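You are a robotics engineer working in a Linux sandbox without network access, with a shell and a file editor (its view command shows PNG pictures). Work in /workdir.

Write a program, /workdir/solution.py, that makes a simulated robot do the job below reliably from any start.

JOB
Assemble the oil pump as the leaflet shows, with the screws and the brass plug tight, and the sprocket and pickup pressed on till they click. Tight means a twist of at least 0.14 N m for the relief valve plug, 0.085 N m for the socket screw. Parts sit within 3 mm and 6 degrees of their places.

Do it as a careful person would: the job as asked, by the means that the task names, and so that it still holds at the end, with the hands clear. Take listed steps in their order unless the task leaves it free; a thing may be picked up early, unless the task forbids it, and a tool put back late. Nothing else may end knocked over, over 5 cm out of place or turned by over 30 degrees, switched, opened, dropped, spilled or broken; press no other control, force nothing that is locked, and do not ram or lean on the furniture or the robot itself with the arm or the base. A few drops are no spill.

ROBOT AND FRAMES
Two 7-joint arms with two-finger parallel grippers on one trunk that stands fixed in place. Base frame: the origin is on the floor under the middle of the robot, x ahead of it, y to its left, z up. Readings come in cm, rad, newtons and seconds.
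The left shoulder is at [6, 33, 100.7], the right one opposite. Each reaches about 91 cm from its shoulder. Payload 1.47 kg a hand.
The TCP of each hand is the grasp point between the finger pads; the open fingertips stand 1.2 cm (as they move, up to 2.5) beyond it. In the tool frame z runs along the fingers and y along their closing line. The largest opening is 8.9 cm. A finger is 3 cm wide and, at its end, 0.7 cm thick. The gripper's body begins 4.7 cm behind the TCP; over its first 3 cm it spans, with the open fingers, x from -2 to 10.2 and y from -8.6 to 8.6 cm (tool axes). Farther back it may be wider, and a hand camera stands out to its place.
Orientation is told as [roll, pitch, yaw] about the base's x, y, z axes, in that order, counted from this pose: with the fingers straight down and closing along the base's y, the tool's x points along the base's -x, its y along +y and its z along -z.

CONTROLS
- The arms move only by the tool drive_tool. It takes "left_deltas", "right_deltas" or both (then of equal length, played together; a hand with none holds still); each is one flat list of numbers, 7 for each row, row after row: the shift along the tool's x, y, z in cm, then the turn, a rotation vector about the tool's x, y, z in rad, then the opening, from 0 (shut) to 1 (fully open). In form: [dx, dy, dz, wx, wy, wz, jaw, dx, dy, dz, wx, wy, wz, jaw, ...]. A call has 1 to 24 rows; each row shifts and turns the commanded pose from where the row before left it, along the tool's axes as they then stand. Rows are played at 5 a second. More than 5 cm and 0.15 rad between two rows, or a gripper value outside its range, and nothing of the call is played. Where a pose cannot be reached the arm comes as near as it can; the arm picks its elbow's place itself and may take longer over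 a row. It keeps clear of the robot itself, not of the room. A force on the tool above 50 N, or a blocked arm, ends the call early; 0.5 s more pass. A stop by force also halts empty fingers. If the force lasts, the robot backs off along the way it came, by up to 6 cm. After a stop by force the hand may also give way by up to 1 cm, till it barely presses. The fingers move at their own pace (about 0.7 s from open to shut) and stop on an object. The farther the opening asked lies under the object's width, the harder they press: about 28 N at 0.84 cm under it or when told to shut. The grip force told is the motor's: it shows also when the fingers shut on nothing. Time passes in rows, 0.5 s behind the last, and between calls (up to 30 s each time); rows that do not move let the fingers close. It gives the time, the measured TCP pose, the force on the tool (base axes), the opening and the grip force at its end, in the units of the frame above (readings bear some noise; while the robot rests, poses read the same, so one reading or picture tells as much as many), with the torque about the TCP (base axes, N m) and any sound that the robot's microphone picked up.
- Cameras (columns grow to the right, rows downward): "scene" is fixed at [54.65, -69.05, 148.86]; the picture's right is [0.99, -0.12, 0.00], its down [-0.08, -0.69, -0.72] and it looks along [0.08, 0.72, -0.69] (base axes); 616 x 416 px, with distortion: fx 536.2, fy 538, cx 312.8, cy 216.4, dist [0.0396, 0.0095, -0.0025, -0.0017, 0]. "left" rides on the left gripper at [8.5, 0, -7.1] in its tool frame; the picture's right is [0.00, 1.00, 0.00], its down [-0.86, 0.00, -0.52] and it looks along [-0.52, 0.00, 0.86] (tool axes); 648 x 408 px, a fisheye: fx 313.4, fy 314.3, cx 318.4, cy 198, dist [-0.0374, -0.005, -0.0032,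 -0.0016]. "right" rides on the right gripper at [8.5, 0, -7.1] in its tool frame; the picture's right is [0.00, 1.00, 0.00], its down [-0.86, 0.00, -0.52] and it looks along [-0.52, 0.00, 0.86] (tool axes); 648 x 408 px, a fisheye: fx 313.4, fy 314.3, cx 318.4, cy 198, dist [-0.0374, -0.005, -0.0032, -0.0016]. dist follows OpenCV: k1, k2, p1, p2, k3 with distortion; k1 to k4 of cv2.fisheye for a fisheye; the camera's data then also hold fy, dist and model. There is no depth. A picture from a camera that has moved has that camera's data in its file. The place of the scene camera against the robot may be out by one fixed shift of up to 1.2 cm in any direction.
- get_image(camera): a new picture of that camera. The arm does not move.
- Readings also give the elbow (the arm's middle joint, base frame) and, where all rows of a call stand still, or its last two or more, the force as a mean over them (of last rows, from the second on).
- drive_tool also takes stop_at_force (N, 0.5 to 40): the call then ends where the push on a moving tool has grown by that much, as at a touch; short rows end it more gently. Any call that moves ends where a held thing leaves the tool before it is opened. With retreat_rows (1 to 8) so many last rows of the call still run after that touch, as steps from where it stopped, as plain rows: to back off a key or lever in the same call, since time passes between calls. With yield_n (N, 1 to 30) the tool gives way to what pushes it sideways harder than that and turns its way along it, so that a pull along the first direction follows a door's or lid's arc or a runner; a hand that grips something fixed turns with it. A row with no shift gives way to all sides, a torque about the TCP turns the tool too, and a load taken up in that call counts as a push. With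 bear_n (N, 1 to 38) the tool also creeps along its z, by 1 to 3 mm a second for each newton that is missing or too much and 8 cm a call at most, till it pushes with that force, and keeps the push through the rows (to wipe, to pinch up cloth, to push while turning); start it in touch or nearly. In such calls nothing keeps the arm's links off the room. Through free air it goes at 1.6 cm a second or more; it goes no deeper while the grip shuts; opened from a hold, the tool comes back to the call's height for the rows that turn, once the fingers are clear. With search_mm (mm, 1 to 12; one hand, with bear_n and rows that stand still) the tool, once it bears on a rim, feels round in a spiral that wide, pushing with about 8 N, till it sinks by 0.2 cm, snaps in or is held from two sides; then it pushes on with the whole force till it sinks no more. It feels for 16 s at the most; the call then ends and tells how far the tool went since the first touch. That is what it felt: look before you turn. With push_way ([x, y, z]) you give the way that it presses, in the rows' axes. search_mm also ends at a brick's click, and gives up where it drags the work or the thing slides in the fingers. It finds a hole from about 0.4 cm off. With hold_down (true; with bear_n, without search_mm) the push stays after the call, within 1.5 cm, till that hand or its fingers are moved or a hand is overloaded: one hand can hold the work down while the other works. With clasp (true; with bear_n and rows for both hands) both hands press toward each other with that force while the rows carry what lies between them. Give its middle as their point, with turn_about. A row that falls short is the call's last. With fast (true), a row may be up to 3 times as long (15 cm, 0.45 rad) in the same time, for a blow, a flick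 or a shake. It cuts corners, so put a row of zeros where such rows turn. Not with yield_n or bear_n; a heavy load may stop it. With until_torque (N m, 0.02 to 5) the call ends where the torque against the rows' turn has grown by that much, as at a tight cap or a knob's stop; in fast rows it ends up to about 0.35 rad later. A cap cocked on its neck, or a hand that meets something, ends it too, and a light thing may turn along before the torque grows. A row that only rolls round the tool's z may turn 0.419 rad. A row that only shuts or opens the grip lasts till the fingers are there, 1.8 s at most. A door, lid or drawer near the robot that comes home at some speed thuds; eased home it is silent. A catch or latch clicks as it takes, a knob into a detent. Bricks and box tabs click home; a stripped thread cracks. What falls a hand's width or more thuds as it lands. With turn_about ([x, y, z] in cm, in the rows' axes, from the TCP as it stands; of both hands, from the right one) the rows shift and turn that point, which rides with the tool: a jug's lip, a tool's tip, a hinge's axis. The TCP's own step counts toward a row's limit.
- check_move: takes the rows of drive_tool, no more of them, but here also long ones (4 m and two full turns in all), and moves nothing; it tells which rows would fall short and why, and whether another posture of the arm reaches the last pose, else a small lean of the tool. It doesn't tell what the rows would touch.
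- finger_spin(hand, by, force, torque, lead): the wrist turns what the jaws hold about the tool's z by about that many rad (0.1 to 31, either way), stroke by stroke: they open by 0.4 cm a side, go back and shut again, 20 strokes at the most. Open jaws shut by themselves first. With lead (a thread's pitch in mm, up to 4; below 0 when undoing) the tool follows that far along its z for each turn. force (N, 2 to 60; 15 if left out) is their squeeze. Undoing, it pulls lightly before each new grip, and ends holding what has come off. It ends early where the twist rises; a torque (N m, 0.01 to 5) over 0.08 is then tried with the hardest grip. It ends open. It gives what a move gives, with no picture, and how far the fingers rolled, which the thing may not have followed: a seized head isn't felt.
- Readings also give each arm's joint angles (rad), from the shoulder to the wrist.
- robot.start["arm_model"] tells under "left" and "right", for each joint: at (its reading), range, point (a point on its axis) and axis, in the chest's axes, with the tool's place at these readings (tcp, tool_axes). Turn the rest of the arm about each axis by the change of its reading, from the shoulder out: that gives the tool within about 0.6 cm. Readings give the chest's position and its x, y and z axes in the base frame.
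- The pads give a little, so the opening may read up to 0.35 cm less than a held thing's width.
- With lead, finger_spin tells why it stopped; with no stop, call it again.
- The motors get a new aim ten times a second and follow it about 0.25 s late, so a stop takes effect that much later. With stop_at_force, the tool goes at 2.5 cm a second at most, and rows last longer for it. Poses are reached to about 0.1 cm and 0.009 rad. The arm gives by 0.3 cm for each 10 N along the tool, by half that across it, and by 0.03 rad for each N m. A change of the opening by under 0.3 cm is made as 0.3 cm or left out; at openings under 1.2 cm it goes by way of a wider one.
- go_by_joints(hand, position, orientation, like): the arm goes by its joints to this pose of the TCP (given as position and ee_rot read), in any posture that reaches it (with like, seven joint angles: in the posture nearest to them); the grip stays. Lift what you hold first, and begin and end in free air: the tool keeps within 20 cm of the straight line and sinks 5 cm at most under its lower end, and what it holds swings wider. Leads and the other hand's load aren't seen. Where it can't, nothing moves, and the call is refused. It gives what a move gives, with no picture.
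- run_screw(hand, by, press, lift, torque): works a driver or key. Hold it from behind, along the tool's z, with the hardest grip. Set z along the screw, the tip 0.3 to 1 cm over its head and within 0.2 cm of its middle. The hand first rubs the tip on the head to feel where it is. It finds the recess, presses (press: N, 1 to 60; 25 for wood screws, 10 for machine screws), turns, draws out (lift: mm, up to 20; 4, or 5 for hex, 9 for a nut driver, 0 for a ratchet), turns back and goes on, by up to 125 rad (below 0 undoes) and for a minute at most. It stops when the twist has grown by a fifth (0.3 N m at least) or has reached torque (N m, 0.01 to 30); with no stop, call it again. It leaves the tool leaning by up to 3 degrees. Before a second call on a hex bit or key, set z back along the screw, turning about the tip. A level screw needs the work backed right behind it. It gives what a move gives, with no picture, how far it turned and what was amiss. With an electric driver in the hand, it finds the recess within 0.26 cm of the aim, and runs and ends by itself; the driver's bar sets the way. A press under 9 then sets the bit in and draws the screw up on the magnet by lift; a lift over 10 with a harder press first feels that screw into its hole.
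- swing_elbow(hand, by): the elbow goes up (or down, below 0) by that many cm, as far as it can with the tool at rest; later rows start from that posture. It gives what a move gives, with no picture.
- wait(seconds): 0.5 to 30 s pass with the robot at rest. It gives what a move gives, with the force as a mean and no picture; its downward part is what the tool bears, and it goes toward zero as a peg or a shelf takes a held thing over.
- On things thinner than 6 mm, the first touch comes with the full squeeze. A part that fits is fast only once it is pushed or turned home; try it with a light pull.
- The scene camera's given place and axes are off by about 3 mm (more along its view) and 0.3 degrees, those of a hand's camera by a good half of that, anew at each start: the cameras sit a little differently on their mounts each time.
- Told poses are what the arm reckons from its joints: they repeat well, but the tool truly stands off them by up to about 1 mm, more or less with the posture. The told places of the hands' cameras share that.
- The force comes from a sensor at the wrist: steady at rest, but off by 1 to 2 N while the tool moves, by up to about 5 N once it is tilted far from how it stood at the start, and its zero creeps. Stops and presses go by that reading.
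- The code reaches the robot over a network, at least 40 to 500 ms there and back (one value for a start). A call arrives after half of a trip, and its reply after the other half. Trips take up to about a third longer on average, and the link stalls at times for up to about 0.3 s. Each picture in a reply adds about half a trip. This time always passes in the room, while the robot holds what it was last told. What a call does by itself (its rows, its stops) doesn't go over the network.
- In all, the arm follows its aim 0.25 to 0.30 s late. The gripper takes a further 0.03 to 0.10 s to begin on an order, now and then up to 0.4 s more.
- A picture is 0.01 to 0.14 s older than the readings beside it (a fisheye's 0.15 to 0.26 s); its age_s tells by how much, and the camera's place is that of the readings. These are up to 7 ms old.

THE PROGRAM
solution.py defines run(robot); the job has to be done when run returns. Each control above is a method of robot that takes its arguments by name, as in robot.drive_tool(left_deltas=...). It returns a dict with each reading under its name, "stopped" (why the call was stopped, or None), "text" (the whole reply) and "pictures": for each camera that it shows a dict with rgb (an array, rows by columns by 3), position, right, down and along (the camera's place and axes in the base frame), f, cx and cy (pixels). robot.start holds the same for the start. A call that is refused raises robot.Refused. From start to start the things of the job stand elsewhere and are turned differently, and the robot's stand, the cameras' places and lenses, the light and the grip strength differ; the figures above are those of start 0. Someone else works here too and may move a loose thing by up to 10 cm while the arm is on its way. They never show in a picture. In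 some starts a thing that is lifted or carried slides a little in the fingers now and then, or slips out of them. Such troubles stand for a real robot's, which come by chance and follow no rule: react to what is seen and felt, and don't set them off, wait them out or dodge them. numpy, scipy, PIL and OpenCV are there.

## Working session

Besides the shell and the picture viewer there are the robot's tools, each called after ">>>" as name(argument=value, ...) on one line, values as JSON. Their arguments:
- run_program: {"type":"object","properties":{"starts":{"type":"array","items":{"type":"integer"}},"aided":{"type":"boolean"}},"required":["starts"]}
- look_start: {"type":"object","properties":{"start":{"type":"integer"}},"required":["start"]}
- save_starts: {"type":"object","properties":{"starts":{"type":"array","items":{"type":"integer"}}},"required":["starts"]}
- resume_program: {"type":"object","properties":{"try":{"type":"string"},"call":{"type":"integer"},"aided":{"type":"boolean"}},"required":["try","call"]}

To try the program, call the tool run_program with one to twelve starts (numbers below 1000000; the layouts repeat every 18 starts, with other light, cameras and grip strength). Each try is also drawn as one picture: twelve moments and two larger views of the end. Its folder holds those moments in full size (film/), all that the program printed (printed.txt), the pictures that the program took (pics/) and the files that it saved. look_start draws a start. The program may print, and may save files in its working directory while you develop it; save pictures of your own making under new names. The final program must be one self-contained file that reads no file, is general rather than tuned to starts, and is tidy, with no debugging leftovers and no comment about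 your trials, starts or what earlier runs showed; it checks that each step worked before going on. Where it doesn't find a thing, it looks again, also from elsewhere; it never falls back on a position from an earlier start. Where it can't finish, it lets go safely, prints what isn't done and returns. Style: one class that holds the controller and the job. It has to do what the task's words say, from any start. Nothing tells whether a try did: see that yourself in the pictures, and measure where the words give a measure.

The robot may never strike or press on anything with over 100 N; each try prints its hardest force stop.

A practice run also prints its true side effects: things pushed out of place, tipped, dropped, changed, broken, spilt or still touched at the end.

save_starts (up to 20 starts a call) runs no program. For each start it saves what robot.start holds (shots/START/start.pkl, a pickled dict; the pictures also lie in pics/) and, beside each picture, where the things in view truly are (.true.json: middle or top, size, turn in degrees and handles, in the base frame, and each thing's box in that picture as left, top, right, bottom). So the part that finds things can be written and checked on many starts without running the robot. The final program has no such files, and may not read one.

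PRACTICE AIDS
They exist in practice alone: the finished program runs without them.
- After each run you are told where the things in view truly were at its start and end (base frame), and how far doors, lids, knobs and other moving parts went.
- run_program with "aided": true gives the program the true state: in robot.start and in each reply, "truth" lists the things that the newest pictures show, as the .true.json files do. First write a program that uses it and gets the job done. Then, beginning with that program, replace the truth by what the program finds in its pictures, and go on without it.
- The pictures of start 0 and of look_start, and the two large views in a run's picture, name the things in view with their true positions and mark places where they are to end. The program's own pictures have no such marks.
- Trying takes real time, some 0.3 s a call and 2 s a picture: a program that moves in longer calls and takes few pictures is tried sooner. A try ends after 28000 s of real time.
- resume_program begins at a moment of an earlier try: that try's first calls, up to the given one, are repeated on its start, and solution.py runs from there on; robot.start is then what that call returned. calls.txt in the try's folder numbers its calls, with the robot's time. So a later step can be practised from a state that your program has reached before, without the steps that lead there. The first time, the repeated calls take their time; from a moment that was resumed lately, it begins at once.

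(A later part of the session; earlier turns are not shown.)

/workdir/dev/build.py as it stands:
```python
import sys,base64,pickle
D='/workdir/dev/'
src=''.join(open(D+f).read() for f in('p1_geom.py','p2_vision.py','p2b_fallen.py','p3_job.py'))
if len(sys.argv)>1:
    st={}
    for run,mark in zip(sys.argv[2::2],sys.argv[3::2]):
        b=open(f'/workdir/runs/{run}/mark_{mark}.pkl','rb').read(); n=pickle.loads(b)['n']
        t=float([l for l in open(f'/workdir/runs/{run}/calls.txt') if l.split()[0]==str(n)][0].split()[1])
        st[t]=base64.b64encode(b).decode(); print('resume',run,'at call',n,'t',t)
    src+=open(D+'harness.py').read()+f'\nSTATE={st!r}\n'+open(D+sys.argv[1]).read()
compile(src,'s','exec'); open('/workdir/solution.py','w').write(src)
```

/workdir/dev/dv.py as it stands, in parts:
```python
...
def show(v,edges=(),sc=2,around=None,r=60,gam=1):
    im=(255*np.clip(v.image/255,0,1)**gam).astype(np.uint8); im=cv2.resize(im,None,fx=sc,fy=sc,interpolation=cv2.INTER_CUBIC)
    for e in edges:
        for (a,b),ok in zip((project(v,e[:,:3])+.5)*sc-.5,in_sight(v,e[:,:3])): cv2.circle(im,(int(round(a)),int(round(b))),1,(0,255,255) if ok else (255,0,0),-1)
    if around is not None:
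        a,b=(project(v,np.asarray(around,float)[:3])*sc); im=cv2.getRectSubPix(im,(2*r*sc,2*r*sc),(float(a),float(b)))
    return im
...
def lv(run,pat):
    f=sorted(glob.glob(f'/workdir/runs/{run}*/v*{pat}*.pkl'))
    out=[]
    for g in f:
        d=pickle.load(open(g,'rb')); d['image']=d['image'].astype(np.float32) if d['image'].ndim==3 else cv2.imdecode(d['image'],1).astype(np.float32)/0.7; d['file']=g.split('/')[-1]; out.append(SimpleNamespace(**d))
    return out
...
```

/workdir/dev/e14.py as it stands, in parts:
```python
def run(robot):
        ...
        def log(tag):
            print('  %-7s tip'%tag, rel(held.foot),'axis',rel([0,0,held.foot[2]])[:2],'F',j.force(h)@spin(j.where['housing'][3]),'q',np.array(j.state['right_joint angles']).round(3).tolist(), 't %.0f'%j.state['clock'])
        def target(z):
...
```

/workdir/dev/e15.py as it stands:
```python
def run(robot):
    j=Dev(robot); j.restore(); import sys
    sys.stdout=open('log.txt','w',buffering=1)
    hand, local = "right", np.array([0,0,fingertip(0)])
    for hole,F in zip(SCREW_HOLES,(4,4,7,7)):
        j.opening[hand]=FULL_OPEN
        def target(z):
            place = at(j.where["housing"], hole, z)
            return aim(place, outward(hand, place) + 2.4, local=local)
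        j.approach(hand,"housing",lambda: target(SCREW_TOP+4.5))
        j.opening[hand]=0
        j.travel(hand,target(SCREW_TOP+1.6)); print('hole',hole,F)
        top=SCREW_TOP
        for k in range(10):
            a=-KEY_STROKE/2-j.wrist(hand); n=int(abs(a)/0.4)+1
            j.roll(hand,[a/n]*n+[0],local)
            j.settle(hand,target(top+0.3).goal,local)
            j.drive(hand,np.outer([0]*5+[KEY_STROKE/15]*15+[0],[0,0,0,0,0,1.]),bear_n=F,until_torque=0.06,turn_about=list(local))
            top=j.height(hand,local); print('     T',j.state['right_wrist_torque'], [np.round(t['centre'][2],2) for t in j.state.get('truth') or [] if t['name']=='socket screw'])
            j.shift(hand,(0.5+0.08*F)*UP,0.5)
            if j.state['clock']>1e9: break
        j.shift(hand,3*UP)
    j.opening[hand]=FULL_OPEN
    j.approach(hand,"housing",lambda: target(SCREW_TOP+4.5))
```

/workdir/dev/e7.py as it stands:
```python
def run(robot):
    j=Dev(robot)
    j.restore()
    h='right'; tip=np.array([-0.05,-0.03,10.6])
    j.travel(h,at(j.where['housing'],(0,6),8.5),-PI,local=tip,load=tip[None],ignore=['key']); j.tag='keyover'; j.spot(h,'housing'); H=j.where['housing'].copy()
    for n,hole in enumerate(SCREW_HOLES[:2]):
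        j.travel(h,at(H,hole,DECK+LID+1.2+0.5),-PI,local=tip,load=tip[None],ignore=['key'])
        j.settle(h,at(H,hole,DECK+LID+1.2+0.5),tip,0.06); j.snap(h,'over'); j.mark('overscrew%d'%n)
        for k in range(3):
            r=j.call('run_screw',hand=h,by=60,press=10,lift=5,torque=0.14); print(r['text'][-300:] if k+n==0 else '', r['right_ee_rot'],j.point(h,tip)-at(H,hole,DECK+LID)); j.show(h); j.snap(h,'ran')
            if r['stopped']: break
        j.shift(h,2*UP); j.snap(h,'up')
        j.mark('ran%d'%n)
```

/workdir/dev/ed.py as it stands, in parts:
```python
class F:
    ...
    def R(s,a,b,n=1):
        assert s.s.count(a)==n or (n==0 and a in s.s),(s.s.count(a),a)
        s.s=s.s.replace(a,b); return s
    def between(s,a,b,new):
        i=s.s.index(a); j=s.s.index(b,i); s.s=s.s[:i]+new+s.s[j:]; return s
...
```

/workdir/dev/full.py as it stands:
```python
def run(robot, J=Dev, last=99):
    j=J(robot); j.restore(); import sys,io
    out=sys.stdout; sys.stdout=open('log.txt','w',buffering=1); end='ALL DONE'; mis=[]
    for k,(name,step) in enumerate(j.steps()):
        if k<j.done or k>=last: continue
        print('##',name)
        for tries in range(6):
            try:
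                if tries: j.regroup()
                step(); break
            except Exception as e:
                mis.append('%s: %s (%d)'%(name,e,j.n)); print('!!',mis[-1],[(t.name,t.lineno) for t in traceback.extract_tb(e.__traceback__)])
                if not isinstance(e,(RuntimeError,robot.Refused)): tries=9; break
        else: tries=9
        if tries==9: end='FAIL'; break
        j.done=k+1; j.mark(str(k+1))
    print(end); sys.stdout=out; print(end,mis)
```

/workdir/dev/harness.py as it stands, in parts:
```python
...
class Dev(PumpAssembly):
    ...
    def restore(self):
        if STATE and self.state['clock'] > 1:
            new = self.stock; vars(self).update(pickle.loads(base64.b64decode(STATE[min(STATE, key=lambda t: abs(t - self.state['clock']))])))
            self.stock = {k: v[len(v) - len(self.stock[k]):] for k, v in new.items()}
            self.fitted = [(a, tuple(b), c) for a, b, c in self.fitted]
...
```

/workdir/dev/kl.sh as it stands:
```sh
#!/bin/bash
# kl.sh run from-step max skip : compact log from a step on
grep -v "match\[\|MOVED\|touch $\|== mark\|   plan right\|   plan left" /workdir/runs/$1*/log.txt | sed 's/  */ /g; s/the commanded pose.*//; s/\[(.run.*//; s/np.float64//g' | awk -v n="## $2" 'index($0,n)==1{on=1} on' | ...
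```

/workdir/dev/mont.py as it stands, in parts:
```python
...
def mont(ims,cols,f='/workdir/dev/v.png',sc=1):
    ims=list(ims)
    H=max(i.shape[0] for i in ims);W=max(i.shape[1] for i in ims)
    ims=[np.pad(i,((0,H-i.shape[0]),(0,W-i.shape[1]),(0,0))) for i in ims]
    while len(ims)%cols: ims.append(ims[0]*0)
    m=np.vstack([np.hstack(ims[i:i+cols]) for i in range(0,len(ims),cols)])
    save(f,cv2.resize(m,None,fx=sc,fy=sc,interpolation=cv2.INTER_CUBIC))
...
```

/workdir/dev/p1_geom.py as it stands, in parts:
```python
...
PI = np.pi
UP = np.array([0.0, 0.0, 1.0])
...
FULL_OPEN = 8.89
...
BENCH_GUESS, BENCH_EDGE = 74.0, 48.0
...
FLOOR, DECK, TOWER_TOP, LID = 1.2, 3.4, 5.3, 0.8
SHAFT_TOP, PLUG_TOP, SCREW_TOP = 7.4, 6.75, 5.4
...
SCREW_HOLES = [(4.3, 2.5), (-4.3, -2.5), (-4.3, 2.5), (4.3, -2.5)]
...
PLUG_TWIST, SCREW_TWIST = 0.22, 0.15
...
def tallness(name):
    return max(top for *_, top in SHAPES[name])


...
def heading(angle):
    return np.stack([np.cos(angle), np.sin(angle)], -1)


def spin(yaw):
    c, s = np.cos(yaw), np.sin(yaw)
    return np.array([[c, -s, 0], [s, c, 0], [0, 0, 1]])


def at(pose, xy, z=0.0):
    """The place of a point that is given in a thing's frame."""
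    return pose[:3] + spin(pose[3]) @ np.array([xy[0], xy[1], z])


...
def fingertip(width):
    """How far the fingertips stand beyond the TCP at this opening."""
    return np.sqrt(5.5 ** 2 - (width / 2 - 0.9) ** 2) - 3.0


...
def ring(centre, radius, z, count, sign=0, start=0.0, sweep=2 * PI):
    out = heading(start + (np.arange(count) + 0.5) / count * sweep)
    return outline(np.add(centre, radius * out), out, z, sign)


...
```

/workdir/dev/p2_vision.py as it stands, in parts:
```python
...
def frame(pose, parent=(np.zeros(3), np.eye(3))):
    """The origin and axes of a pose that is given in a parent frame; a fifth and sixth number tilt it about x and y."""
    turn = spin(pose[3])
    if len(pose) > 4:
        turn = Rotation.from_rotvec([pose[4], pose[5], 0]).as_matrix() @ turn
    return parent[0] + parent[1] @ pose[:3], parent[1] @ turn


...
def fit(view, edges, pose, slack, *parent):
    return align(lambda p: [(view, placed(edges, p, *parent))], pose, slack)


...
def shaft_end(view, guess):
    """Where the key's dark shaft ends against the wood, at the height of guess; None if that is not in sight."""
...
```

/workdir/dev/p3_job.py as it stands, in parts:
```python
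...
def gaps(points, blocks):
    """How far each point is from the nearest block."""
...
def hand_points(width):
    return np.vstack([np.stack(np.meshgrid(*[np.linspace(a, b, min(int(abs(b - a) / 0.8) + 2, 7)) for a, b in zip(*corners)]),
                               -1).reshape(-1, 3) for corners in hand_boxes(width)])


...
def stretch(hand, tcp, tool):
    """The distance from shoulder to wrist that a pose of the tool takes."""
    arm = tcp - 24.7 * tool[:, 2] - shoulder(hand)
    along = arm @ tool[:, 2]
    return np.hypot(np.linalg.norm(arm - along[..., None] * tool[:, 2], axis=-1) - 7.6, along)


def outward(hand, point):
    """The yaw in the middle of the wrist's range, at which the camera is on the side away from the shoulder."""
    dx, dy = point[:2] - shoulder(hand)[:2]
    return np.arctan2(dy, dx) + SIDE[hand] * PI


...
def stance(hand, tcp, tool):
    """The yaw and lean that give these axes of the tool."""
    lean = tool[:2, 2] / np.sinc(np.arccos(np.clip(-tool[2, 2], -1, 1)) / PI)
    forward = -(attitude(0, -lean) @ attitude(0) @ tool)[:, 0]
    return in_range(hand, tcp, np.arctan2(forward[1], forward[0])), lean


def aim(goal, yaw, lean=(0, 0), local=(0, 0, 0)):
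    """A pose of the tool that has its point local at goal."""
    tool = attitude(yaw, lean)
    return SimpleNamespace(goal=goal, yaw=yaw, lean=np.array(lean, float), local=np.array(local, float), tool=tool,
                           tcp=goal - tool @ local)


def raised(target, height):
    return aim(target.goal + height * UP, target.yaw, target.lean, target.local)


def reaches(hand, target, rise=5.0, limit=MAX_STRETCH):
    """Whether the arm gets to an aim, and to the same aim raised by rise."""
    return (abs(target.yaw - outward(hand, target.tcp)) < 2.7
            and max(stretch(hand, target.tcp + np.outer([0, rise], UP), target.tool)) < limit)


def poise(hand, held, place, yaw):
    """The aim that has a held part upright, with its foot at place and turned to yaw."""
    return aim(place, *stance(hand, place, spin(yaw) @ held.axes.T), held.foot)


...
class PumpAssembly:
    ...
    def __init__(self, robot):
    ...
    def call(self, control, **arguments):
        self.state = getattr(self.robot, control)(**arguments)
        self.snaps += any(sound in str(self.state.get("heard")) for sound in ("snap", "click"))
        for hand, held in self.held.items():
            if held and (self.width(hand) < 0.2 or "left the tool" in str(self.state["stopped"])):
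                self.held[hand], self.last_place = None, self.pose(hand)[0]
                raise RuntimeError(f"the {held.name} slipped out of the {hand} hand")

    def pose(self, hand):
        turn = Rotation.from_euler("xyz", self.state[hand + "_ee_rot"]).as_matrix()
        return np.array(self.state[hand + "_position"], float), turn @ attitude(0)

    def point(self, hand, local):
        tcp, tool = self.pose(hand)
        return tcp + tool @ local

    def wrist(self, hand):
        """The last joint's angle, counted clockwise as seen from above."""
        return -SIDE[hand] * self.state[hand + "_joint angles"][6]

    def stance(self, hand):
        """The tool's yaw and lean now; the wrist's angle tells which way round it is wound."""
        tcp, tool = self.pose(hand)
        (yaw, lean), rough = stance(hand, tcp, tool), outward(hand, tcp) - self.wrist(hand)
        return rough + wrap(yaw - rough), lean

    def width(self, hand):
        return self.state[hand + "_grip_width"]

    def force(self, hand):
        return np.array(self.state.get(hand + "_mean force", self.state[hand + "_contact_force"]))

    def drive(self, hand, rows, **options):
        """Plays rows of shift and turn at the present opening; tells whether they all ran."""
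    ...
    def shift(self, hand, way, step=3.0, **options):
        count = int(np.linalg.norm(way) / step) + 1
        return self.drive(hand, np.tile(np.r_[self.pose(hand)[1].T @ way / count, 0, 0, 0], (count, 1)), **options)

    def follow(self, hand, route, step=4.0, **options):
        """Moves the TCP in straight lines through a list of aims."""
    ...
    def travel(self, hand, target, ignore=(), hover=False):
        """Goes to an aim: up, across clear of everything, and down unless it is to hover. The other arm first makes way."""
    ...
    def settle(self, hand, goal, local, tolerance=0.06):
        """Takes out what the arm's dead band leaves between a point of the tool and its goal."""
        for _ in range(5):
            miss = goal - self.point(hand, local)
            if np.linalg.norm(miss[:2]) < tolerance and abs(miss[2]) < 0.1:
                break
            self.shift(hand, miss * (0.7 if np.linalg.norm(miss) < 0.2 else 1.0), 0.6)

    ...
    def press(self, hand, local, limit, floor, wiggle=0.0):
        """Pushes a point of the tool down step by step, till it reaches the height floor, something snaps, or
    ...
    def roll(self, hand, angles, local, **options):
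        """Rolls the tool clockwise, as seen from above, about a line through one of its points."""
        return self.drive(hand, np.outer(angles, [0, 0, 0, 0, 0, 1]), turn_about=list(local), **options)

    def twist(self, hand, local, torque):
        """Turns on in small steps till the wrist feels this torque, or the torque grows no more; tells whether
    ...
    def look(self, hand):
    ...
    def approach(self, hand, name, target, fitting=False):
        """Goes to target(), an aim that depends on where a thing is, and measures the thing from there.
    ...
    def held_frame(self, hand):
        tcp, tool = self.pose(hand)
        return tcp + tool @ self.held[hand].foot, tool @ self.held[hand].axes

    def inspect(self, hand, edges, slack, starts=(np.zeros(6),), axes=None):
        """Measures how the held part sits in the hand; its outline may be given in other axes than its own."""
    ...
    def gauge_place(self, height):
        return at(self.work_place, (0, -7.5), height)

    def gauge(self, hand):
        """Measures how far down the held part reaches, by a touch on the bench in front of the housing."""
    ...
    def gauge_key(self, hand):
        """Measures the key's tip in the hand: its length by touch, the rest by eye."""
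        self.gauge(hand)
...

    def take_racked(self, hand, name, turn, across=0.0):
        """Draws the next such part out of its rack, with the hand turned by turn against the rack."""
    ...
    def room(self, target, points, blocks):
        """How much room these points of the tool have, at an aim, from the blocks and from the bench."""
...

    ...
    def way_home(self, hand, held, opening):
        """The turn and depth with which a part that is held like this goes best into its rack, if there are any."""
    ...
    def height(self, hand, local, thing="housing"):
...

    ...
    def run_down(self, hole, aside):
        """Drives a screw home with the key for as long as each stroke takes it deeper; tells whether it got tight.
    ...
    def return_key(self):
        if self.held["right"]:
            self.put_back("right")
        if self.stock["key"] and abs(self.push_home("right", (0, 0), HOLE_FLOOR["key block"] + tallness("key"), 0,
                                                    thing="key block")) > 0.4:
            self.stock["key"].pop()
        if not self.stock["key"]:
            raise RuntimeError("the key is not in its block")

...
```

View /workdir/dev/v.png

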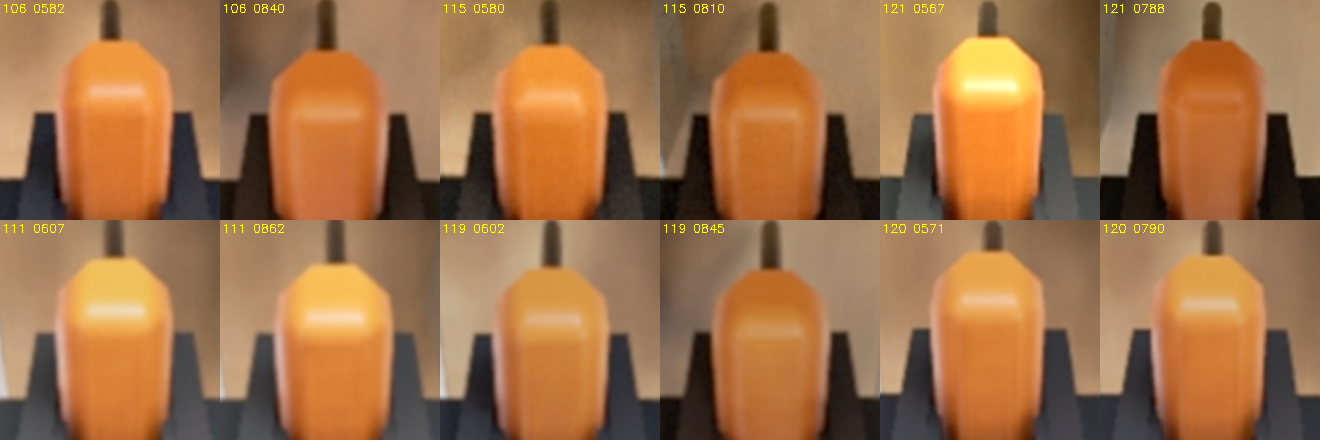

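```bash
cd /workdir/dev && cat > e16.py <<'E'
def run(robot):
    j=Dev(robot); j.restore(); import sys
    sys.stdout=open('log.txt','w',buffering=1)
    hand='right'; held=j.held[hand]; rack='key block'; pose=j.where[rack]
    print(pose, held.foot, held.axes.round(3).tolist(), j.way_home(hand,held,2.4))
    def rep(tag):
        y,l=j.stance(hand); print(tag,'tip',j.point(hand,held.foot)-pose[:3],'yaw %.2f'%(y-outward(hand,pose)),'lean',np.degrees(l),'F',j.force(hand),'T',j.state['right_wrist_torque'],'str %.2f'%stretch(hand,*j.pose(hand)),'q4',j.state['right_joint angles'][3],[(t['centre'],t['tilt']) for t in j.state.get('truth') or [] if 'hex' in t['name']])
    for turn in (0,PI):
        j.travel(hand, poise(hand, held, j.gauge_place(2.5), pose[3]+turn)); j.gauge(hand)
        t=shaft_end(j.look(hand),j.point(hand,held.foot)); tcp,tool=j.pose(hand); held.foot=(t-tcp)@tool; print('foot',held.foot)
        tg=lambda z: poise(hand,held,at(pose,(0,0),z),pose[3]+turn)
        j.travel(hand,tg(5.0)); rep('above')
        j.follow(hand,[tg(4.3)],0.4); j.settle(hand,tg(4.3).goal,held.foot); rep('near')
        j.shift(hand,-3.5*UP,0.15,stop_at_force=4); j.call('wait',seconds=0.5); rep('touch')
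        for k in range(4):
            j.shift(hand,-0.3*UP,0.15); j.call('wait',seconds=0.5); rep('push')
            if j.force(hand)[2]>12 or j.height(hand,held.foot,rack)<0.9: break
        j.shift(hand,(5-j.height(hand,held.foot,rack))*UP,0.3); rep('out')
E
python3 build.py e16.py 035_start106 20
```

```text
resume 035_start106 at call 833 t 1512.0
```

>>> resume_program(try="035_start106", call=833, aided=true)

```text
start 106: the program crashed; ended at 1532 s after 9 calls; force stops 0; side effects: op key is still touched; picture: runs/038_start106/film.png
truly, at the start (base frame, cm): pump housing middle [73.9, -1.5, 76.7], turned -112.0 degrees; dowel pin middle [59.0, 23.0, 75.9], turned -90.0 degrees; dowel pin middle [59.0, 19.0, 75.9], turned -90.0 degrees; idler spindle middle [59.0, 14.5, 76.2], turned -90.0 degrees; idler gear middle [60.4, 4.2, 75.1], turned -65.0 degrees; drive gear middle [64.0, 14.5, 78.2], turned -90.0 degrees; relief plunger middle [64.0, 23.0, 75.6], turned -90.0 degrees; relief spring middle [64.0, 19.0, 75.8], turned -90.0 degrees; pump cover middle [74.0, 23.3, 75.3], turned -99.0 degrees; socket screw middle [58.9, -18.1, 75.8], turned -90.0 degrees; socket screw middle [58.9, -21.7, 75.8], turned -90.0 degrees; socket screw middle [58.9, -25.3, 75.8], turned -90.0 degrees; socket screw middle [58.9, -28.9, 75.8], turned -90.0 degrees; relief valve plug middle [63.9, -18.7, 75.8], turned -90.0 degrees; drive sprocket middle [61.0, -3.4, 74.8], turned -91.0 degrees; oil pickup middle [63.9, -23.9, 77.9], turned -90.0 degrees
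truly, at the end (base frame, cm): pump housing middle [60.0, -2.5, 76.7], turned -92.0 degrees; dowel pin middle [60.2, 3.2, 77.6], turned -84.0 degrees; dowel pin middle [59.9, -5.6, 77.6], turned -92.0 degrees; idler spindle middle [60.0, -2.8, 75.8], turned -93.0 degrees; idler gear middle [59.9, -2.8, 76.3], turned -57.0 degrees; drive gear middle [60.1, 0.4, 77.9], turned -74.0 degrees; relief plunger middle [59.8, -7.8, 75.4], turned -91.0 degrees; relief spring middle [59.9, -7.8, 77.4], turned -91.0 degrees; pump cover middle [60.0, -1.2, 78.7], turned -92.0 degrees; socket screw middle [62.4, -5.6, 77.7], turned -112.0 degrees; socket screw middle [57.7, 3.2, 77.7], turned -109.0 degrees; socket screw middle [62.7, 3.0, 77.7], turned -114.0 degrees; socket screw middle [57.4, -5.4, 77.7], turned -117.0 degrees; relief valve plug middle [59.8, -7.8, 79.7], turned -147.0 degrees; drive sprocket middle [65.7, -12.0, 74.8], turned -91.0 degrees; oil pickup middle [63.9, -23.9, 77.9], turned -90.0 degrees
Traceback (most recent call last):
  File "solution.py", line 1861, in run
    j.travel(hand,tg(5.0)); rep('above')
    ~~~~~~~~^^^^^^^^^^^^^^
  File "solution.py", line 1839, in travel
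    try: super().travel(hand, target, *a, **o)
         ~~~~~~~~~~~~~~^^^^^^^^^^^^^^^^^^^^^^^
  File "solution.py", line 715, in travel
    raise RuntimeError(f"the {hand} arm fell short of its aim")
RuntimeError: the right arm fell short of its aim
```

```bash
cd /workdir/dev && cat ../runs/038*/log.txt | sed 's/  */ /g' | cut -c1-200
```

```text
[ 75.56 -26.51 74.02 0. ] [-0. -0. 9.65] [[0.005, 1.015, 0.007], [1.024, -0.004, 0.195], [-0.189, 0.008, -1.027]] (np.float64(3.141592653589793), 3.45)
 [838 1526s] drive_tool stopped in row 16 (right hand): touch 
 gauge [-0. 0.01 0.05]
foot [0.04 0.08 9.69]
 travel right [ 77.29 -26.62 88.55] 1.48 [-0.19 0.01] at [ 70.22 -18.72 90.97] (np.float64(-1.5725235648806524), array([-0.19, 0.01])) [0.161, 1.187, 0.251, 0.332, -0.182, 1.815, -1.319]
```

```bash
cd /workdir/dev && tail -18 p2_vision.py && cat ed.py && diff p3_job.py old/p3_v31.py && echo same
```

```text
def all_yaws(name, edges):
    period = SYMMETRY.get(name, 2 * PI)
    return np.linspace(0, period, int(period * np.hypot(edges[:, 0], edges[:, 1]).mean() / 0.2) + 2, endpoint=False)


def shaft_end(view, guess):
    """Where the key's dark shaft ends against the wood, at the height of guess; None if that is not in sight."""
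    towards, steps = unit((view.origin - guess) * [1, 1, 0]), np.arange(-1.8, 1.8, 0.03)
    grid = guess + steps[:, None, None] * towards + steps[:, None] * np.cross(UP, towards)
    red = sample(view, project(view, grid))[..., 0]
    wood = cv2.morphologyEx(red, cv2.MORPH_CLOSE, np.ones((1, 35)))
    _, patches, measures, _ = cv2.connectedComponentsWithStats((red < 0.72 * wood).astype(np.uint8))
    areas = measures[1:, cv2.CC_STAT_AREA]
    if areas.max(initial=0) < 60:
        return None
    rows, columns = np.nonzero(patches == 1 + areas.argmax())
    return grid[rows.max() - 7, round(columns[rows > rows.max() - 12].mean())]
class F:
    def __init__(s,f): s.f='/workdir/dev/'+f; s.s=open(s.f).read()
    def R(s,a,b,n=1):
        assert s.s.count(a)==n or (n==0 and a in s.s),(s.s.count(a),a)
        s.s=s.s.replace(a,b); return s
    def between(s,a,b,new):
        i=s.s.index(a); j=s.s.index(b,i); s.s=s.s[:i]+new+s.s[j:]; return s
    def __enter__(s): return s
    def __exit__(s,t,*a):
        if t is None: open(s.f,'w').write(s.s)
same
```

```bash
cd /workdir/dev && cat > x2.py <<'E'
from ed import F
with F('p2_vision.py') as f:
    f.R("wood = cv2.morphologyEx(red, cv2.MORPH_CLOSE, np.ones((1, 35)))", "wood = np.minimum(cv2.morphologyEx(red, cv2.MORPH_CLOSE, np.ones((1, 35))), np.median(red[60:]))")
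with F('p1_geom.py') as f:
    f.between("KEY_TIP = ", "# What stands in the racks", "")
    f.R("KEY_STROKE = 5 * PI / 3\n", "STROKE = 5 * PI / 3\nKEY_SEAT = np.array([-0.4, 0.0, 9.8])\n")
with F('p3_job.py') as f:
    f.between("    def inspect(self", "    def take_racked", '''    def inspect(self, hand, edges, slack, starts=(np.zeros(6),)):
        """Measures by eye how the held part sits in the hand."""
        held, view = self.held[hand], self.look(hand)
        change, share = max((fit(view, edges, start, slack, self.held_frame(hand)) for start in starts), key=lambda result: result[1])
        if share > 0.4:
            held.foot, held.axes = frame(change, (held.foot, held.axes))

    def bare_wood(self, hand, yaw):
        """An aim that has the held part upright just above a free spot of the bench, far from its edge if that can be."""
        blocks, body = self.blocks(), hand_points(self.width(hand))

        def merit(target):
            return (min(gaps(target.goal - UP, blocks), 3.6) + min(self.room(raised(target, -1.5), body, blocks), 0)
                    + 3 * reaches(hand, target) - 0.02 * np.linalg.norm(target.goal - at(self.work_place, (0, 6))))

        return max((poise(hand, self.held[hand], at(self.work_place, spot, 1.8), yaw)
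                    for spot in product(range(-8, 13, 2), (7.5, 9.5, -7.5))), key=merit)

    def gauge(self, hand, yaw):
        """Measures how far down the held part reaches, by a touch on the bench. The key's tip is also measured by eye,
        and where the key has slid in its usual grip, it is set straight and pushed back with its tip on the bench."""
        held, slid = self.held[hand], None
        self.travel(hand, self.bare_wood(hand, yaw))
        for _ in range(5):
            if self.shift(hand, -2.8 * UP, 0.12, stop_at_force=3):
                raise RuntimeError(f"the {held.name} does not touch the bench")
            if slid is not None:
                self.shift(hand, self.pose(hand)[1] @ (0.8 * slid) * [1, 1, 0] - 0.35 * UP, 0.1)
                self.press(hand, KEY_SEAT, 32, self.where["housing"][2] + 0.2)
            held.foot = held.foot - self.height(hand, held.foot) * UP @ self.pose(hand)[1]
            self.shift(hand, 2.0 * UP)
            if held.name != "key":
                return
            view = self.look(hand)
            tip = shaft_end(view, self.point(hand, held.foot))
            held.foot = held.foot if tip is None else (tip - view.tcp) @ view.tool
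            slid = np.array([-0.8, 0, 0]) if tip is None else held.foot - KEY_SEAT
            if held.axes[2, 2] > -0.99 or np.hypot(*slid[:2]) < 0.55 and slid[2] < 0.7:
                return

''')
    f.R('''            self.travel(hand, poise(hand, self.held[hand], self.gauge_place(2.5), self.where[rack][3] + way[0]))
            self.gauge_key(hand)
''', '''            self.gauge(hand, self.where[rack][3] + way[0])
''')
    f.R('''            if count < 10 and abs(held.axes[2, 2]) > 0.9:
                self.gauge(hand)
''', '''            if count < 10 and (held.name == "key" or abs(held.axes[2, 2]) > 0.9):
                self.gauge(hand, self.where[thing][3] + turn)
''')
    f.R('product((8, 14, 0), np', 'product((8, 13, 0), np')
    f.R('np.array([BENCH_EDGE + 4.7, side * y', 'np.array([BENCH_EDGE + 3.5 + tallness(held.name) / 2, side * y')
    f.between("    def run_down(self", "    def return_key", '''    def run_down(self, hole):
        """Spins a screw down its thread, with the shut fingertips pressed on its head, for as long as it sinks."""
        hand, local, tops = "right", np.array([0, 0, fingertip(0)]), [SCREW_TOP]

        def target(z):
            place = at(self.where["housing"], hole, z)
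            return aim(place, outward(hand, place) + 2.4, local=local)

        self.opening[hand] = FULL_OPEN
        self.approach(hand, "housing", lambda: target(SCREW_TOP + 4.5), fitting=True)
        self.opening[hand] = 0
        self.travel(hand, target(SCREW_TOP + 1.6))
        while len(tops) < 4 or DECK + LID < tops[-1] < tops[-3] - 0.07:
            self.roll(hand, [(-STROKE / 2 - self.wrist(hand)) / 14] * 14 + [0], local)
            self.settle(hand, target(tops[-1] + 0.3).goal, local)
            self.roll(hand, [0] * 5 + [STROKE / 15] * 15 + [0], local, bear_n=4.5)
            tops.append(self.height(hand, local))
            self.shift(hand, 0.9 * UP, 0.5)
        if abs(tops[-1] - DECK - LID - 0.6) > 0.25:
            raise RuntimeError("the screw does not run down onto the cover")

    def tighten_screw(self, hole):
        """Sets the key on a screw, each time a little more aside, and turns till it has dropped in and the twist is there."""
        hand, aside = "right", np.zeros(2)

        def target():
            place = at(self.where["housing"], hole + aside, SCREW_TOP + 0.4)
            return aim(place, outward(hand, place) + 1.6, local=self.held[hand].foot)

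        for tries in range(12):
            if tries or not self.held[hand]:
                if not self.held[hand]:
                    self.take_racked(hand, "key", -PI / 2, KEY_SEAT[0])
                self.gauge(hand, self.where["key block"][3])
            tip, aside = self.held[hand].foot, 0.09 * np.sqrt(tries % 6) * heading(2.4 * tries)
            self.approach(hand, "housing", target, fitting=True)
            self.settle(hand, target().goal, tip)
            free = self.roll(hand, [0] * 5 + [0.15] * 18 + [0], tip, bear_n=4, until_torque=0.06)
            depth = self.height(hand, tip) - DECK - LID
            tight = not free and 0 < depth < 0.5 and self.twist(hand, tip, SCREW_TWIST)
            self.shift(hand, (1.4 + max(-depth, 0)) * UP, 0.4)
            if tight:
                return
        raise RuntimeError("the screw does not get tight")

''')
    f.R('''                *[(f"tighten screw {k + 1}"''', '''                *[(f"run down screw {k + 1}", partial(self.run_down, hole)) for k, hole in enumerate(SCREW_HOLES)],
                *[(f"tighten screw {k + 1}"''')
with F('harness.py') as f:
    f.R("def gauge(self, hand):\n        a = self.held[hand].foot; super().gauge(hand); print('   gauge', self.held[hand].foot - a)",
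        "def gauge(self, hand, yaw):\n        a = self.held[hand].foot; super().gauge(hand, yaw); print('   gauged', a, self.held[hand].foot, 'at', self.point(hand, self.held[hand].foot)[:2])")
    f.R("    def truth_of", """    def shaft(self, view, guess, f=shaft_end):
        t = f(view, guess); print('    tip', None if t is None else (t - view.tcp) @ view.tool); return t
    def truth_of""")
    f.R("class Dev(PumpAssembly):", "class Dev(PumpAssembly):\n    def __init__(self, robot):\n        super().__init__(robot); globals()['shaft_end'] = self.shaft")
E
python3 x2.py && cat > t.py <<'E'
from dv import *
ims=[];n=0
for s in (106,107,108,111,112,114,115,119,120,121,122):
  for k,v in enumerate(lv('035_start%d'%s,'_key')):
    if not v.held: continue
    o=v.tcp+v.tool@v.held.foot
    if o[2]>76.6: continue
    t=shaft_end(v,o); n+=1
    if n%4==0:
        im=show(v,[ring(t[:2],0.215,t[2],8)] if t is not None else [],2,o+0.5*UP,26,0.7); ims.append(im)
print(n); mont(ims[:48],12)
E
python3 t.py; python3 build.py full.py 035_start106 16 035_start107 16 035_start108 16 035_start112 16 035_start114 16
```

```text
178
resume 035_start106 at call 565 t 892.9
resume 035_start107 at call 704 t 1221.2
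resume 035_start108 at call 901 t 1618.5
resume 035_start112 at call 636 t 1042.0
resume 035_start114 at call 693 t 1212.2
```

View /workdir/dev/v.png

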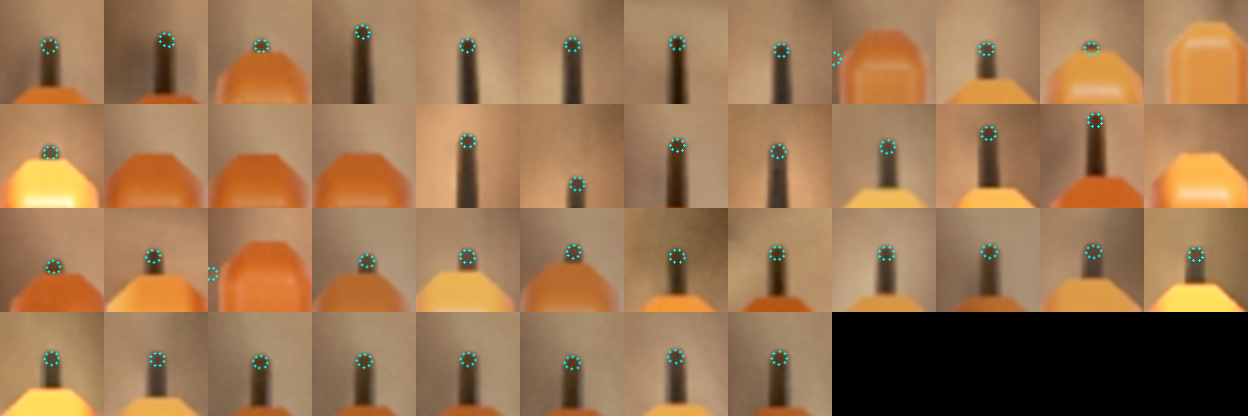

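```bash
cd /workdir/dev && sed -i 's/np.median(red\[60:\]))/np.median(red[-10:]))/' p2_vision.py && cat > t.py <<'E'
from dv import *
for s in (106,107,108,111,112,114,115,119,120,121,122):
  o_=[]
  for k,v in enumerate(lv('035_start%d'%s,'_key')):
    if not v.held: continue
    o=v.tcp+v.tool@v.held.foot
    if o[2]>76.6: continue
    t=shaft_end(v,o); o_.append('-' if t is None else '.' if abs(((t-o)@v.tool)[1])<0.5 else '[%s]'%v.file[1:5])
  print(s,''.join(o_))
E
python3 t.py; python3 build.py full.py 035_start106 16 035_start107 16 035_start108 16 035_start112 16 035_start114 16 >/dev/null
```

```text
106 ........
107 ..[0789][0795].....................[1289][1309][1337]--...[1795][1813]..[1868][1887]-
108 ......------------[1531]..............
111 ......
112 ......[0760][0783]-........[1049].[1146][1164][1171][1336]
114 ....-.--.....
115 ........
119 ......
120 ......
121 ........
122 ...........................
```

>>> resume_program(try="035_start107", call=704, aided=true)

```text
start 107: the program ran to its end; ended at 6103 s after 2531 calls; force stops 0; side effects: op key is still touched; picture: runs/039_start107/film.png
truly, at the start (base frame, cm): pump housing middle [72.9, -2.2, 76.7], turned -116.0 degrees; dowel pin middle [59.0, 23.0, 75.9], turned -90.0 degrees; dowel pin middle [59.0, 19.0, 75.9], turned -90.0 degrees; idler spindle middle [59.0, 14.5, 76.2], turned -90.0 degrees; idler gear middle [70.8, 13.9, 75.1], turned -82.0 degrees; drive gear middle [64.0, 14.5, 78.2], turned -90.0 degrees; relief plunger middle [64.0, 23.0, 75.6], turned -90.0 degrees; relief spring middle [64.0, 19.0, 75.8], turned -90.0 degrees; pump cover middle [78.0, 24.1, 75.3], turned -52.0 degrees; socket screw middle [58.9, -18.1, 75.8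], turned -90.0 degrees; socket screw middle [58.9, -21.7, 75.8], turned -90.0 degrees; socket screw middle [58.9, -25.3, 75.8], turned -90.0 degrees; relief valve plug middle [63.9, -18.7, 75.8], turned -90.0 degrees; drive sprocket middle [75.6, -17.9, 74.8], turned -83.0 degrees; oil pickup middle [63.9, -23.9, 77.9], turned -90.0 degrees; pad pin middle [59.0, 60.7, 75.9], turned 0.0 degrees
truly, at the end (base frame, cm): pump housing middle [61.0, -2.4, 76.7], turned -96.0 degrees; dowel pin middle [61.6, 3.4, 77.6], turned -96.0 degrees; dowel pin middle [60.7, -5.4, 77.6], turned -109.0 degrees; idler spindle middle [61.0, -2.6, 75.8], turned -97.0 degrees; idler gear middle [61.0, -2.6, 76.3], turned -24.0 degrees; drive gear middle [61.3, 0.6, 77.9], turned -78.0 degrees; relief plunger middle [60.5, -7.6, 75.4], turned -97.0 degrees; relief spring middle [60.5, -7.6, 77.4], turned 154.0 degrees; pump cover middle [61.2, -1.0, 78.7], turned -96.0 degrees; socket screw middle [63.2, -5.6, 77.7], turned -113.0 degrees; socket screw middle [59.1, 3.5, 77.7], turned -113.0 degrees; socket screw middle [64.0, 3.0, 77.7], turned -123.0 degrees; socket screw middle [58.2, -5.1, 77.7], turned -109.0 degrees; relief valve plug middle [60.5, -7.6, 79.7], turned -144.0 degrees; drive sprocket middle [75.6, -17.9, 74.8], turned -83.0 degrees; oil pickup middle [63.9, -23.9, 77.9], turned -90.0 degrees
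FAIL ['tighten screw 4: the screw does not get tight (1545)', 'tighten screw 4: the key slipped out of the right hand (1925)', 'tighten screw 4: the screw does not get tight (2180)', 'tighten screw 4: the key slipped out of the right hand (2299)', 'tighten screw 4: the screw does not get tight (2719)', 'tighten screw 4: the screw does not get tight (3235)']
```

```bash
cd /workdir/dev && W=400 ./kl.sh 039 "run down screw 1" 60
```

```text
## run down screw 1
 5.36 5.29 5.2 5.15 5.05 4.97 4.9 4.84 4.85
## run down screw 2
 5.35 5.27 5.2 5.14 5.05 4.96 4.88 4.83 4.84
## run down screw 3
 5.36 5.27 5.21 5.12 5.05 4.99 4.89 4.83 4.83
## run down screw 4
 5.33 5.24 5.18 5.09 5.04 4.96 4.89 4.81 4.84
## tighten screw 1
 grip right key 1.57 [ 1.24 -0.56 0.71] [-0.43 0.02 9.85]
 T919[0.19 0.02 0.09]t2
 tip [-0.43 -0.04 9.88]
 gauged [-0.43 0.02 9.85] [-0.43 -0.04 9.88] at [67.57 -4.99]
 4.74
 tip [-0.46 -0.04 9.95]
 gauged [-0.43 -0.04 9.88] [-0.46 -0.04 9.95] at [67.59 -7.04]
 4.79
 tip [-0.49 -0.01 9.95]
 gauged [-0.46 -0.04 9.95] [-0.49 -0.01 9.95] at [67.63 -7.03]
 STOP 4.54
-0.09 0.00 0.00 0.00 0.09 0.13 0.15 twist True 8 z 4.59
## tighten screw 2
 4.62
 tip [-0.53 -0.04 10.02]
 gauged [-0.49 -0.01 9.95] [-0.53 -0.04 10.02] at [67.54 -7.05]
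 4.73
 tip [-0.5 -0.04 9.97]
 gauged [-0.53 -0.04 10.02] [-0.5 -0.04 9.97] at [67.59 -7.03]
 STOP 4.52
-0.01 0.00 -0.01 0.00 0.10 0.11 0.14 0.20 twist True 9 z 4.58
## tighten screw 3
 5.11
 tip [-0.35 -0.04 10.27]
 gauged [-0.5 -0.04 9.97] [-0.35 -0.04 10.27] at [67.65 -6.91]
 4.7
 tip [-0.41 -0.01 10.31]
 gauged [-0.35 -0.04 10.27] [-0.41 -0.01 10.31] at [67.66 -7.23]
 STOP 4.5
-0.01 0.00 0.01 0.02 0.10 0.14 0.17 twist True 8 z 4.60
## tighten screw 4
 4.84
 tip [-0.41 -0.01 10.35]
 gauged [-0.41 -0.01 10.31] [-0.41 -0.01 10.35] at [67.6 -7.11]
 4.74
 tip [-0.4 -0.01 10.29]
 gauged [-0.41 -0.01 10.35] [-0.4 -0.01 10.29] at [67.56 -7.13]
 STOP 4.71
 tip [-0.35 -0.04 10.56]
 p0.73
 tip [-0.35 -0.04 10.53]
 p0.72
 tip [-0.35 -0.07 10.52]
 p0.73
 tip [-0.41 -0.04 10.53]
 p0.68
 tip [-0.38 -0.04 10.48]
 gauged [-0.4 -0.01 10.29] [-0.38 -0.04 10.48] at [67.78 -6.74]
 4.74
 tip [-0.29 -0.04 10.39]
 gauged [-0.38 -0.04 10.48] [-0.29 -0.04 10.39] at [67.59 -6.99]
```

```bash
cd /workdir/dev && sed -n '/## tighten screw 1/,$p' ../runs/039*/log.txt | grep "stroke\|match.*housing\|##\|press\|!!" | sed 's/  */ /g' | cut -c1-90 | head -75
```

```text
## tighten screw 1
 match[930] housing 1.0 [61.01 -1.06 73.9 -1.67] 0.70 1.00
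 stroke [4.17 2.47 4.74] [0.2 1. 2.9]
 match[942] housing 1.0 [61.04 -1.04 73.91 -1.67] 0.72 1.02
 stroke [4.27 2.56 4.79] [ 1.9 -0.8 3.5]
 match[953] housing 1.0 [61.01 -1.04 73.91 -1.67] 0.73 1.04
 stroke [4.29 2.38 4.54] [ 1.2 -0.8 0.5]
## tighten screw 2
 match[967] housing 1.0 [61.16 -1.04 73.82 -1.66] 0.65 0.83
 stroke [-4.41 -2.63 4.62] [0.3 1.5 1.4]
 match[979] housing 1.0 [61.13 -1.03 73.88 -1.67] 0.63 0.84
 stroke [-4.41 -2.38 4.73] [ 1.5 -0.6 3.6]
 match[991] housing 1.0 [61.16 -1.01 73.84 -1.66] 0.63 0.82
 stroke [-4.33 -2.63 4.52] [ 0.7 -0.4 0.7]
## tighten screw 3
 match[1007] housing 1.0 [61.13 -1.02 73.97 -1.67] 0.69 0.99
 stroke [-4.27 2.5 5.11] [ 2.2 -1.1 2.6]
 match[1020] housing 1.0 [61.13 -1.03 73.94 -1.67] 0.69 1.00
 stroke [-4.38 2.49 4.7 ] [0.8 0.5 2.1]
 match[1034] housing 1.0 [61.11 -1.04 73.94 -1.67] 0.66 0.96
 stroke [-4.32 2.42 4.5 ] [ 2.2 -0.8 1. ]
## tighten screw 4
 match[1048] housing 1.0 [61.03 -0.97 73.9 -1.67] 0.70 1.01
 stroke [ 4.37 -2.44 4.84] [ 1.9 -1. 4.2]
 match[1059] housing 1.0 [61.04 -0.98 73.94 -1.67] 0.69 1.01
 stroke [ 4.17 -2.37 4.74] [1.7 0. 4.3]
 match[1070] housing 1.0 [61.05 -0.99 73.92 -1.67] 0.68 0.99
 stroke [ 4.29 -2.66 4.71] [ 1.4 -0.5 1.1]
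 press 32 0.0 0.78 -> 0.73 [ 0.1 -1.4 6.8]
 press 32 0.0 0.73 -> 0.72 [ 1.2 -1.2 6.6]
 press 32 0.0 0.71 -> 0.73 [ 0.1 -1.8 7. ]
 press 32 0.0 0.71 -> 0.68 [-0.7 -1.8 8.4]
 match[1138] housing 1.0 [61.02 -1. 73.93 -1.67] 0.68 0.98
 stroke [ 4.33 -2.35 4.74] [ 1.2 -0.7 4.3]
 match[1151] housing 1.0 [61.02 -1. 73.93 -1.67] 0.68 1.00
 stroke [ 4.13 -2.47 5.16] [ 1.1 -0.9 4.1]
 press 32 0.0 0.96 -> 0.84 [-0.4 -2.4 8.3]
 press 32 0.0 0.85 -> 0.79 [ 0.7 -0.7 7.8]
 press 32 0.0 0.77 -> 0.75 [0.5 0.6 5.8]
 press 32 0.0 0.76 -> 0.72 [ 0.2 -0.7 7.7]
 match[1224] housing 1.0 [61.03 -0.98 73.91 -1.67] 0.63 0.94
 stroke [ 4.25 -2.6 4.74] [2.1 2.3 3.6]
 press 32 0.0 0.74 -> 0.71 [0.4 0.6 7.1]
 press 32 0.0 0.70 -> 0.65 [-0.1 0.8 7.4]
 match[1268] housing 1.0 [61.04 -0.95 73.9 -1.67] 0.65 0.96
 stroke [ 4.23 -2.58 4.72] [-0.6 1.4 4.4]
 press 32 0.0 1.12 -> 1.09 [-0.5 -1.4 7.6]
 press 32 0.0 1.09 -> 1.07 [ 0.6 -1.5 6. ]
 press 32 0.0 1.06 -> 1.06 [ 0.4 -2.3 7.7]
 press 32 0.0 1.07 -> 1.06 [ 0.5 -2.6 8. ]
 match[1333] housing 1.0 [61.05 -0.99 73.92 -1.67] 0.64 0.95
 stroke [ 4.15 -2.62 4.64] [ 1.1 -0.2 3.5]
 press 32 0.0 1.01 -> 0.99 [ 0. -2.2 7.3]
 press 32 0.0 1.00 -> 0.99 [ 0.3 -1.6 6.9]
 press 32 0.0 1.01 -> 0.97 [ 0.9 -2.1 7.6]
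 press 32 0.0 0.98 -> 0.82 [ 0.2 -2.1 8.1]
 match[1401] housing 1.0 [61.03 -0.96 73.88 -1.67] 0.67 0.98
 stroke [ 4.41 -2.39 4.85] [ 0.9 -0.3 4.5]
 press 32 0.0 0.84 -> 0.72 [-0.3 0.2 5.7]
 press 32 0.0 0.73 -> 0.48 [0.7 0.2 6.8]
 press 32 0.0 0.49 -> 0.05 [0.9 0.1 5.5]
 press 32 0.0 0.05 -> 0.05 [1.2 0.92 5.58]
 match[1465] housing 1.0 [61.07 -0.95 73.88 -1.67] 0.62 0.91
 stroke [ 4.16 -2.48 4.29] [ 1.3 -0.8 1. ]
 press 32 0.0 0.06 -> 0.06 [1. 1.01 5.85]
 press 32 0.0 0.06 -> 0.06 [1.04 1.15 6.1 ]
 press 32 0.0 0.05 -> 0.05 [0.83 0.74 5.55]
 press 32 0.0 0.04 -> 0.03 [1.09 0.8 6. ]
 match[1503] housing 1.0 [61.05 -0.97 73.89 -1.67] 0.67 0.97
 stroke [ 4.34 -2.62 4.21] [ 1.3 -0.5 1.1]
 press 32 0.0 0.03 -> 0.03 [1.39 0.9 5.63]
 press 32 0.0 0.04 -> 0.04 [0.83 1.13 5.97]
 press 32 0.0 0.02 -> 0.02 [0.81 0.88 5.13]
 press 32 0.0 0.02 -> 0.02 [1.3 1.33 5.91]
 match[1543] housing 1.0 [61.04 -1. 73.9 -1.67] 0.64 0.95
```

```bash
cd /workdir/dev && cat > e17.py <<'E'
def run(robot):
    j=Dev(robot); j.restore(); import sys
    sys.stdout=open('log0.txt','w',buffering=1); out=open('log.txt','w',buffering=1)
    P=lambda *a,**k: print(*a,file=out,**k)
    hand='right'; hole=SCREW_HOLES[2]
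    j.run_down(hole); P('housing by fingers view',j.where['housing'])
    j.take_racked(hand,'key',-PI/2); held=j.held[hand]
    def gauge():
        j.travel(hand,j.bare_wood(hand,0.0)); j.shift(hand,-2.8*UP,0.12,stop_at_force=3)
        held.foot=held.foot-j.height(hand,held.foot)*UP@j.pose(hand)[1]; j.shift(hand,2*UP)
        v=j.look(hand); t=shaft_end(v,j.point(hand,held.foot))
        if t is not None: held.foot=(t-v.tcp)@v.tool
        P('foot',held.foot,t is not None)
    def target(a,z=5.8):
        place=at(j.where['housing'],np.add(hole,a),z); return aim(place,outward(hand,place)+1.6,local=held.foot)
    def come(): j.approach(hand,'housing',lambda: target((0,0))); P('housing',j.where['housing'])
    def go(a):
        j.follow(hand,[target(a,5.3)]); j.settle(hand,target(a,5.1).goal,held.foot,0.04)
        return ((j.point(hand,held.foot)-j.where['housing'][:3])@spin(j.where['housing'][3]))[:2]-hole
    def up(): j.roll(hand,[-0.1],held.foot); j.shift(hand,0.9*UP,0.4)
    gauge()
    for ax in (0,-0.1,0.1,-0.2,0.2):
        come()
        for ay in (-0.2,-0.1,0,0.1,0.2):
            a=go((ax,ay)); free=j.roll(hand,[0]*3+[0.15]*10+[0],held.foot,bear_n=4,until_torque=0.04)
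            P('(%.2f %.2f) %s %.2f'%(*a,'-' if free else 'HIT',j.height(hand,held.foot)),end=' | '); up()
        P()
    gauge()
    for k in range(6):
        come(); a=go(0.2*heading(k*PI/3))
        n=np.arange(21); rows=np.zeros((24,6)); rows[3:,:2]=(0.2*n/20)[:,None]*heading(0.6*n); rows[3:,5]=0.15
        free=j.drive(hand,rows,turn_about=list(held.foot),bear_n=3,until_torque=0.04)
        P('spiral',a,(j.state['stopped'] or '-')[:20],'%.2f'%j.height(hand,held.foot)); up(); gauge()
    for k in range(3):
        come(); a=go(0.15*heading(k*2*PI/3)); t0=j.state['clock']
        j.call('run_screw',hand=hand,by=3.0,press=5,lift=5,torque=0.12)
        P('run_screw',a,j.state['clock']-t0,j.state['stopped'],j.state['text'][:260].replace('\n',' '),'%.2f'%j.height(hand,held.foot)); j.shift(hand,1.2*UP,0.4); gauge()
E
python3 build.py e17.py 035_start111 16
```

```text
resume 035_start111 at call 590 t 918.1
```

>>> resume_program(try="035_start111", call=590)

```text
start 111: the program ran to its end; ended at 1658 s after 397 calls; force stops 0; side effects: op key is still touched; picture: runs/040_start111/film.png
truly, at the start (base frame, cm): pump housing middle [69.2, -1.1, 76.7], turned -57.0 degrees; dowel pin middle [59.0, 23.0, 75.9], turned -90.0 degrees; dowel pin middle [59.0, 19.0, 75.9], turned -90.0 degrees; idler spindle middle [59.0, 14.5, 76.2], turned -90.0 degrees; idler gear middle [73.4, 10.5, 75.1], turned -96.0 degrees; drive gear middle [64.0, 14.5, 78.2], turned -90.0 degrees; relief plunger middle [64.0, 23.0, 75.6], turned -90.0 degrees; relief spring middle [64.0, 19.0, 75.8], turned -90.0 degrees; pump cover middle [72.4, 21.1, 75.3], turned -84.0 degrees; socket screw middle [58.9, -18.1, 75.8], turned -90.0 degrees; socket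 screw middle [58.9, -21.7, 75.8], turned -90.0 degrees; socket screw middle [58.9, -25.3, 75.8], turned -90.0 degrees; socket screw middle [58.9, -28.9, 75.8], turned -90.0 degrees; relief valve plug middle [63.9, -18.7, 75.8], turned -90.0 degrees; drive sprocket middle [75.4, -16.2, 74.8], turned -91.0 degrees; oil pickup middle [63.9, -23.9, 77.9], turned -90.0 degrees
truly, at the end (base frame, cm): pump housing middle [57.4, -0.6, 76.7], turned -113.0 degrees; dowel pin middle [59.7, 4.7, 77.6], turned -126.0 degrees; dowel pin middle [56.2, -3.4, 77.6], turned -104.0 degrees; idler spindle middle [57.3, -0.9, 75.8], turned -112.0 degrees; idler gear middle [57.3, -0.9, 76.3], turned -111.0 degrees; drive gear middle [58.6, 2.1, 77.9], turned -96.0 degrees; relief plunger middle [55.3, -5.5, 75.4], turned -114.0 degrees; relief spring middle [55.4, -5.4, 77.4], turned -119.0 degrees; pump cover middle [57.9, 0.7, 78.7], turned -113.0 degrees; socket screw middle [58.5, -4.3, 78.3], turned -112.0 degrees; socket screw middle [57.3, 5.6, 78.3], turned -112.0 degrees; socket screw middle [61.9, 3.6, 77.7], turned -140.0 degrees; socket screw middle [54.0, -2.3, 78.3], turned -116.0 degrees; relief valve plug middle [55.3, -5.4, 79.7], turned -165.0 degrees; drive sprocket middle [75.4, -16.2, 74.8], turned -91.0 degrees; oil pickup middle [63.9, -23.9, 77.9], turned -90.0 degrees
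```

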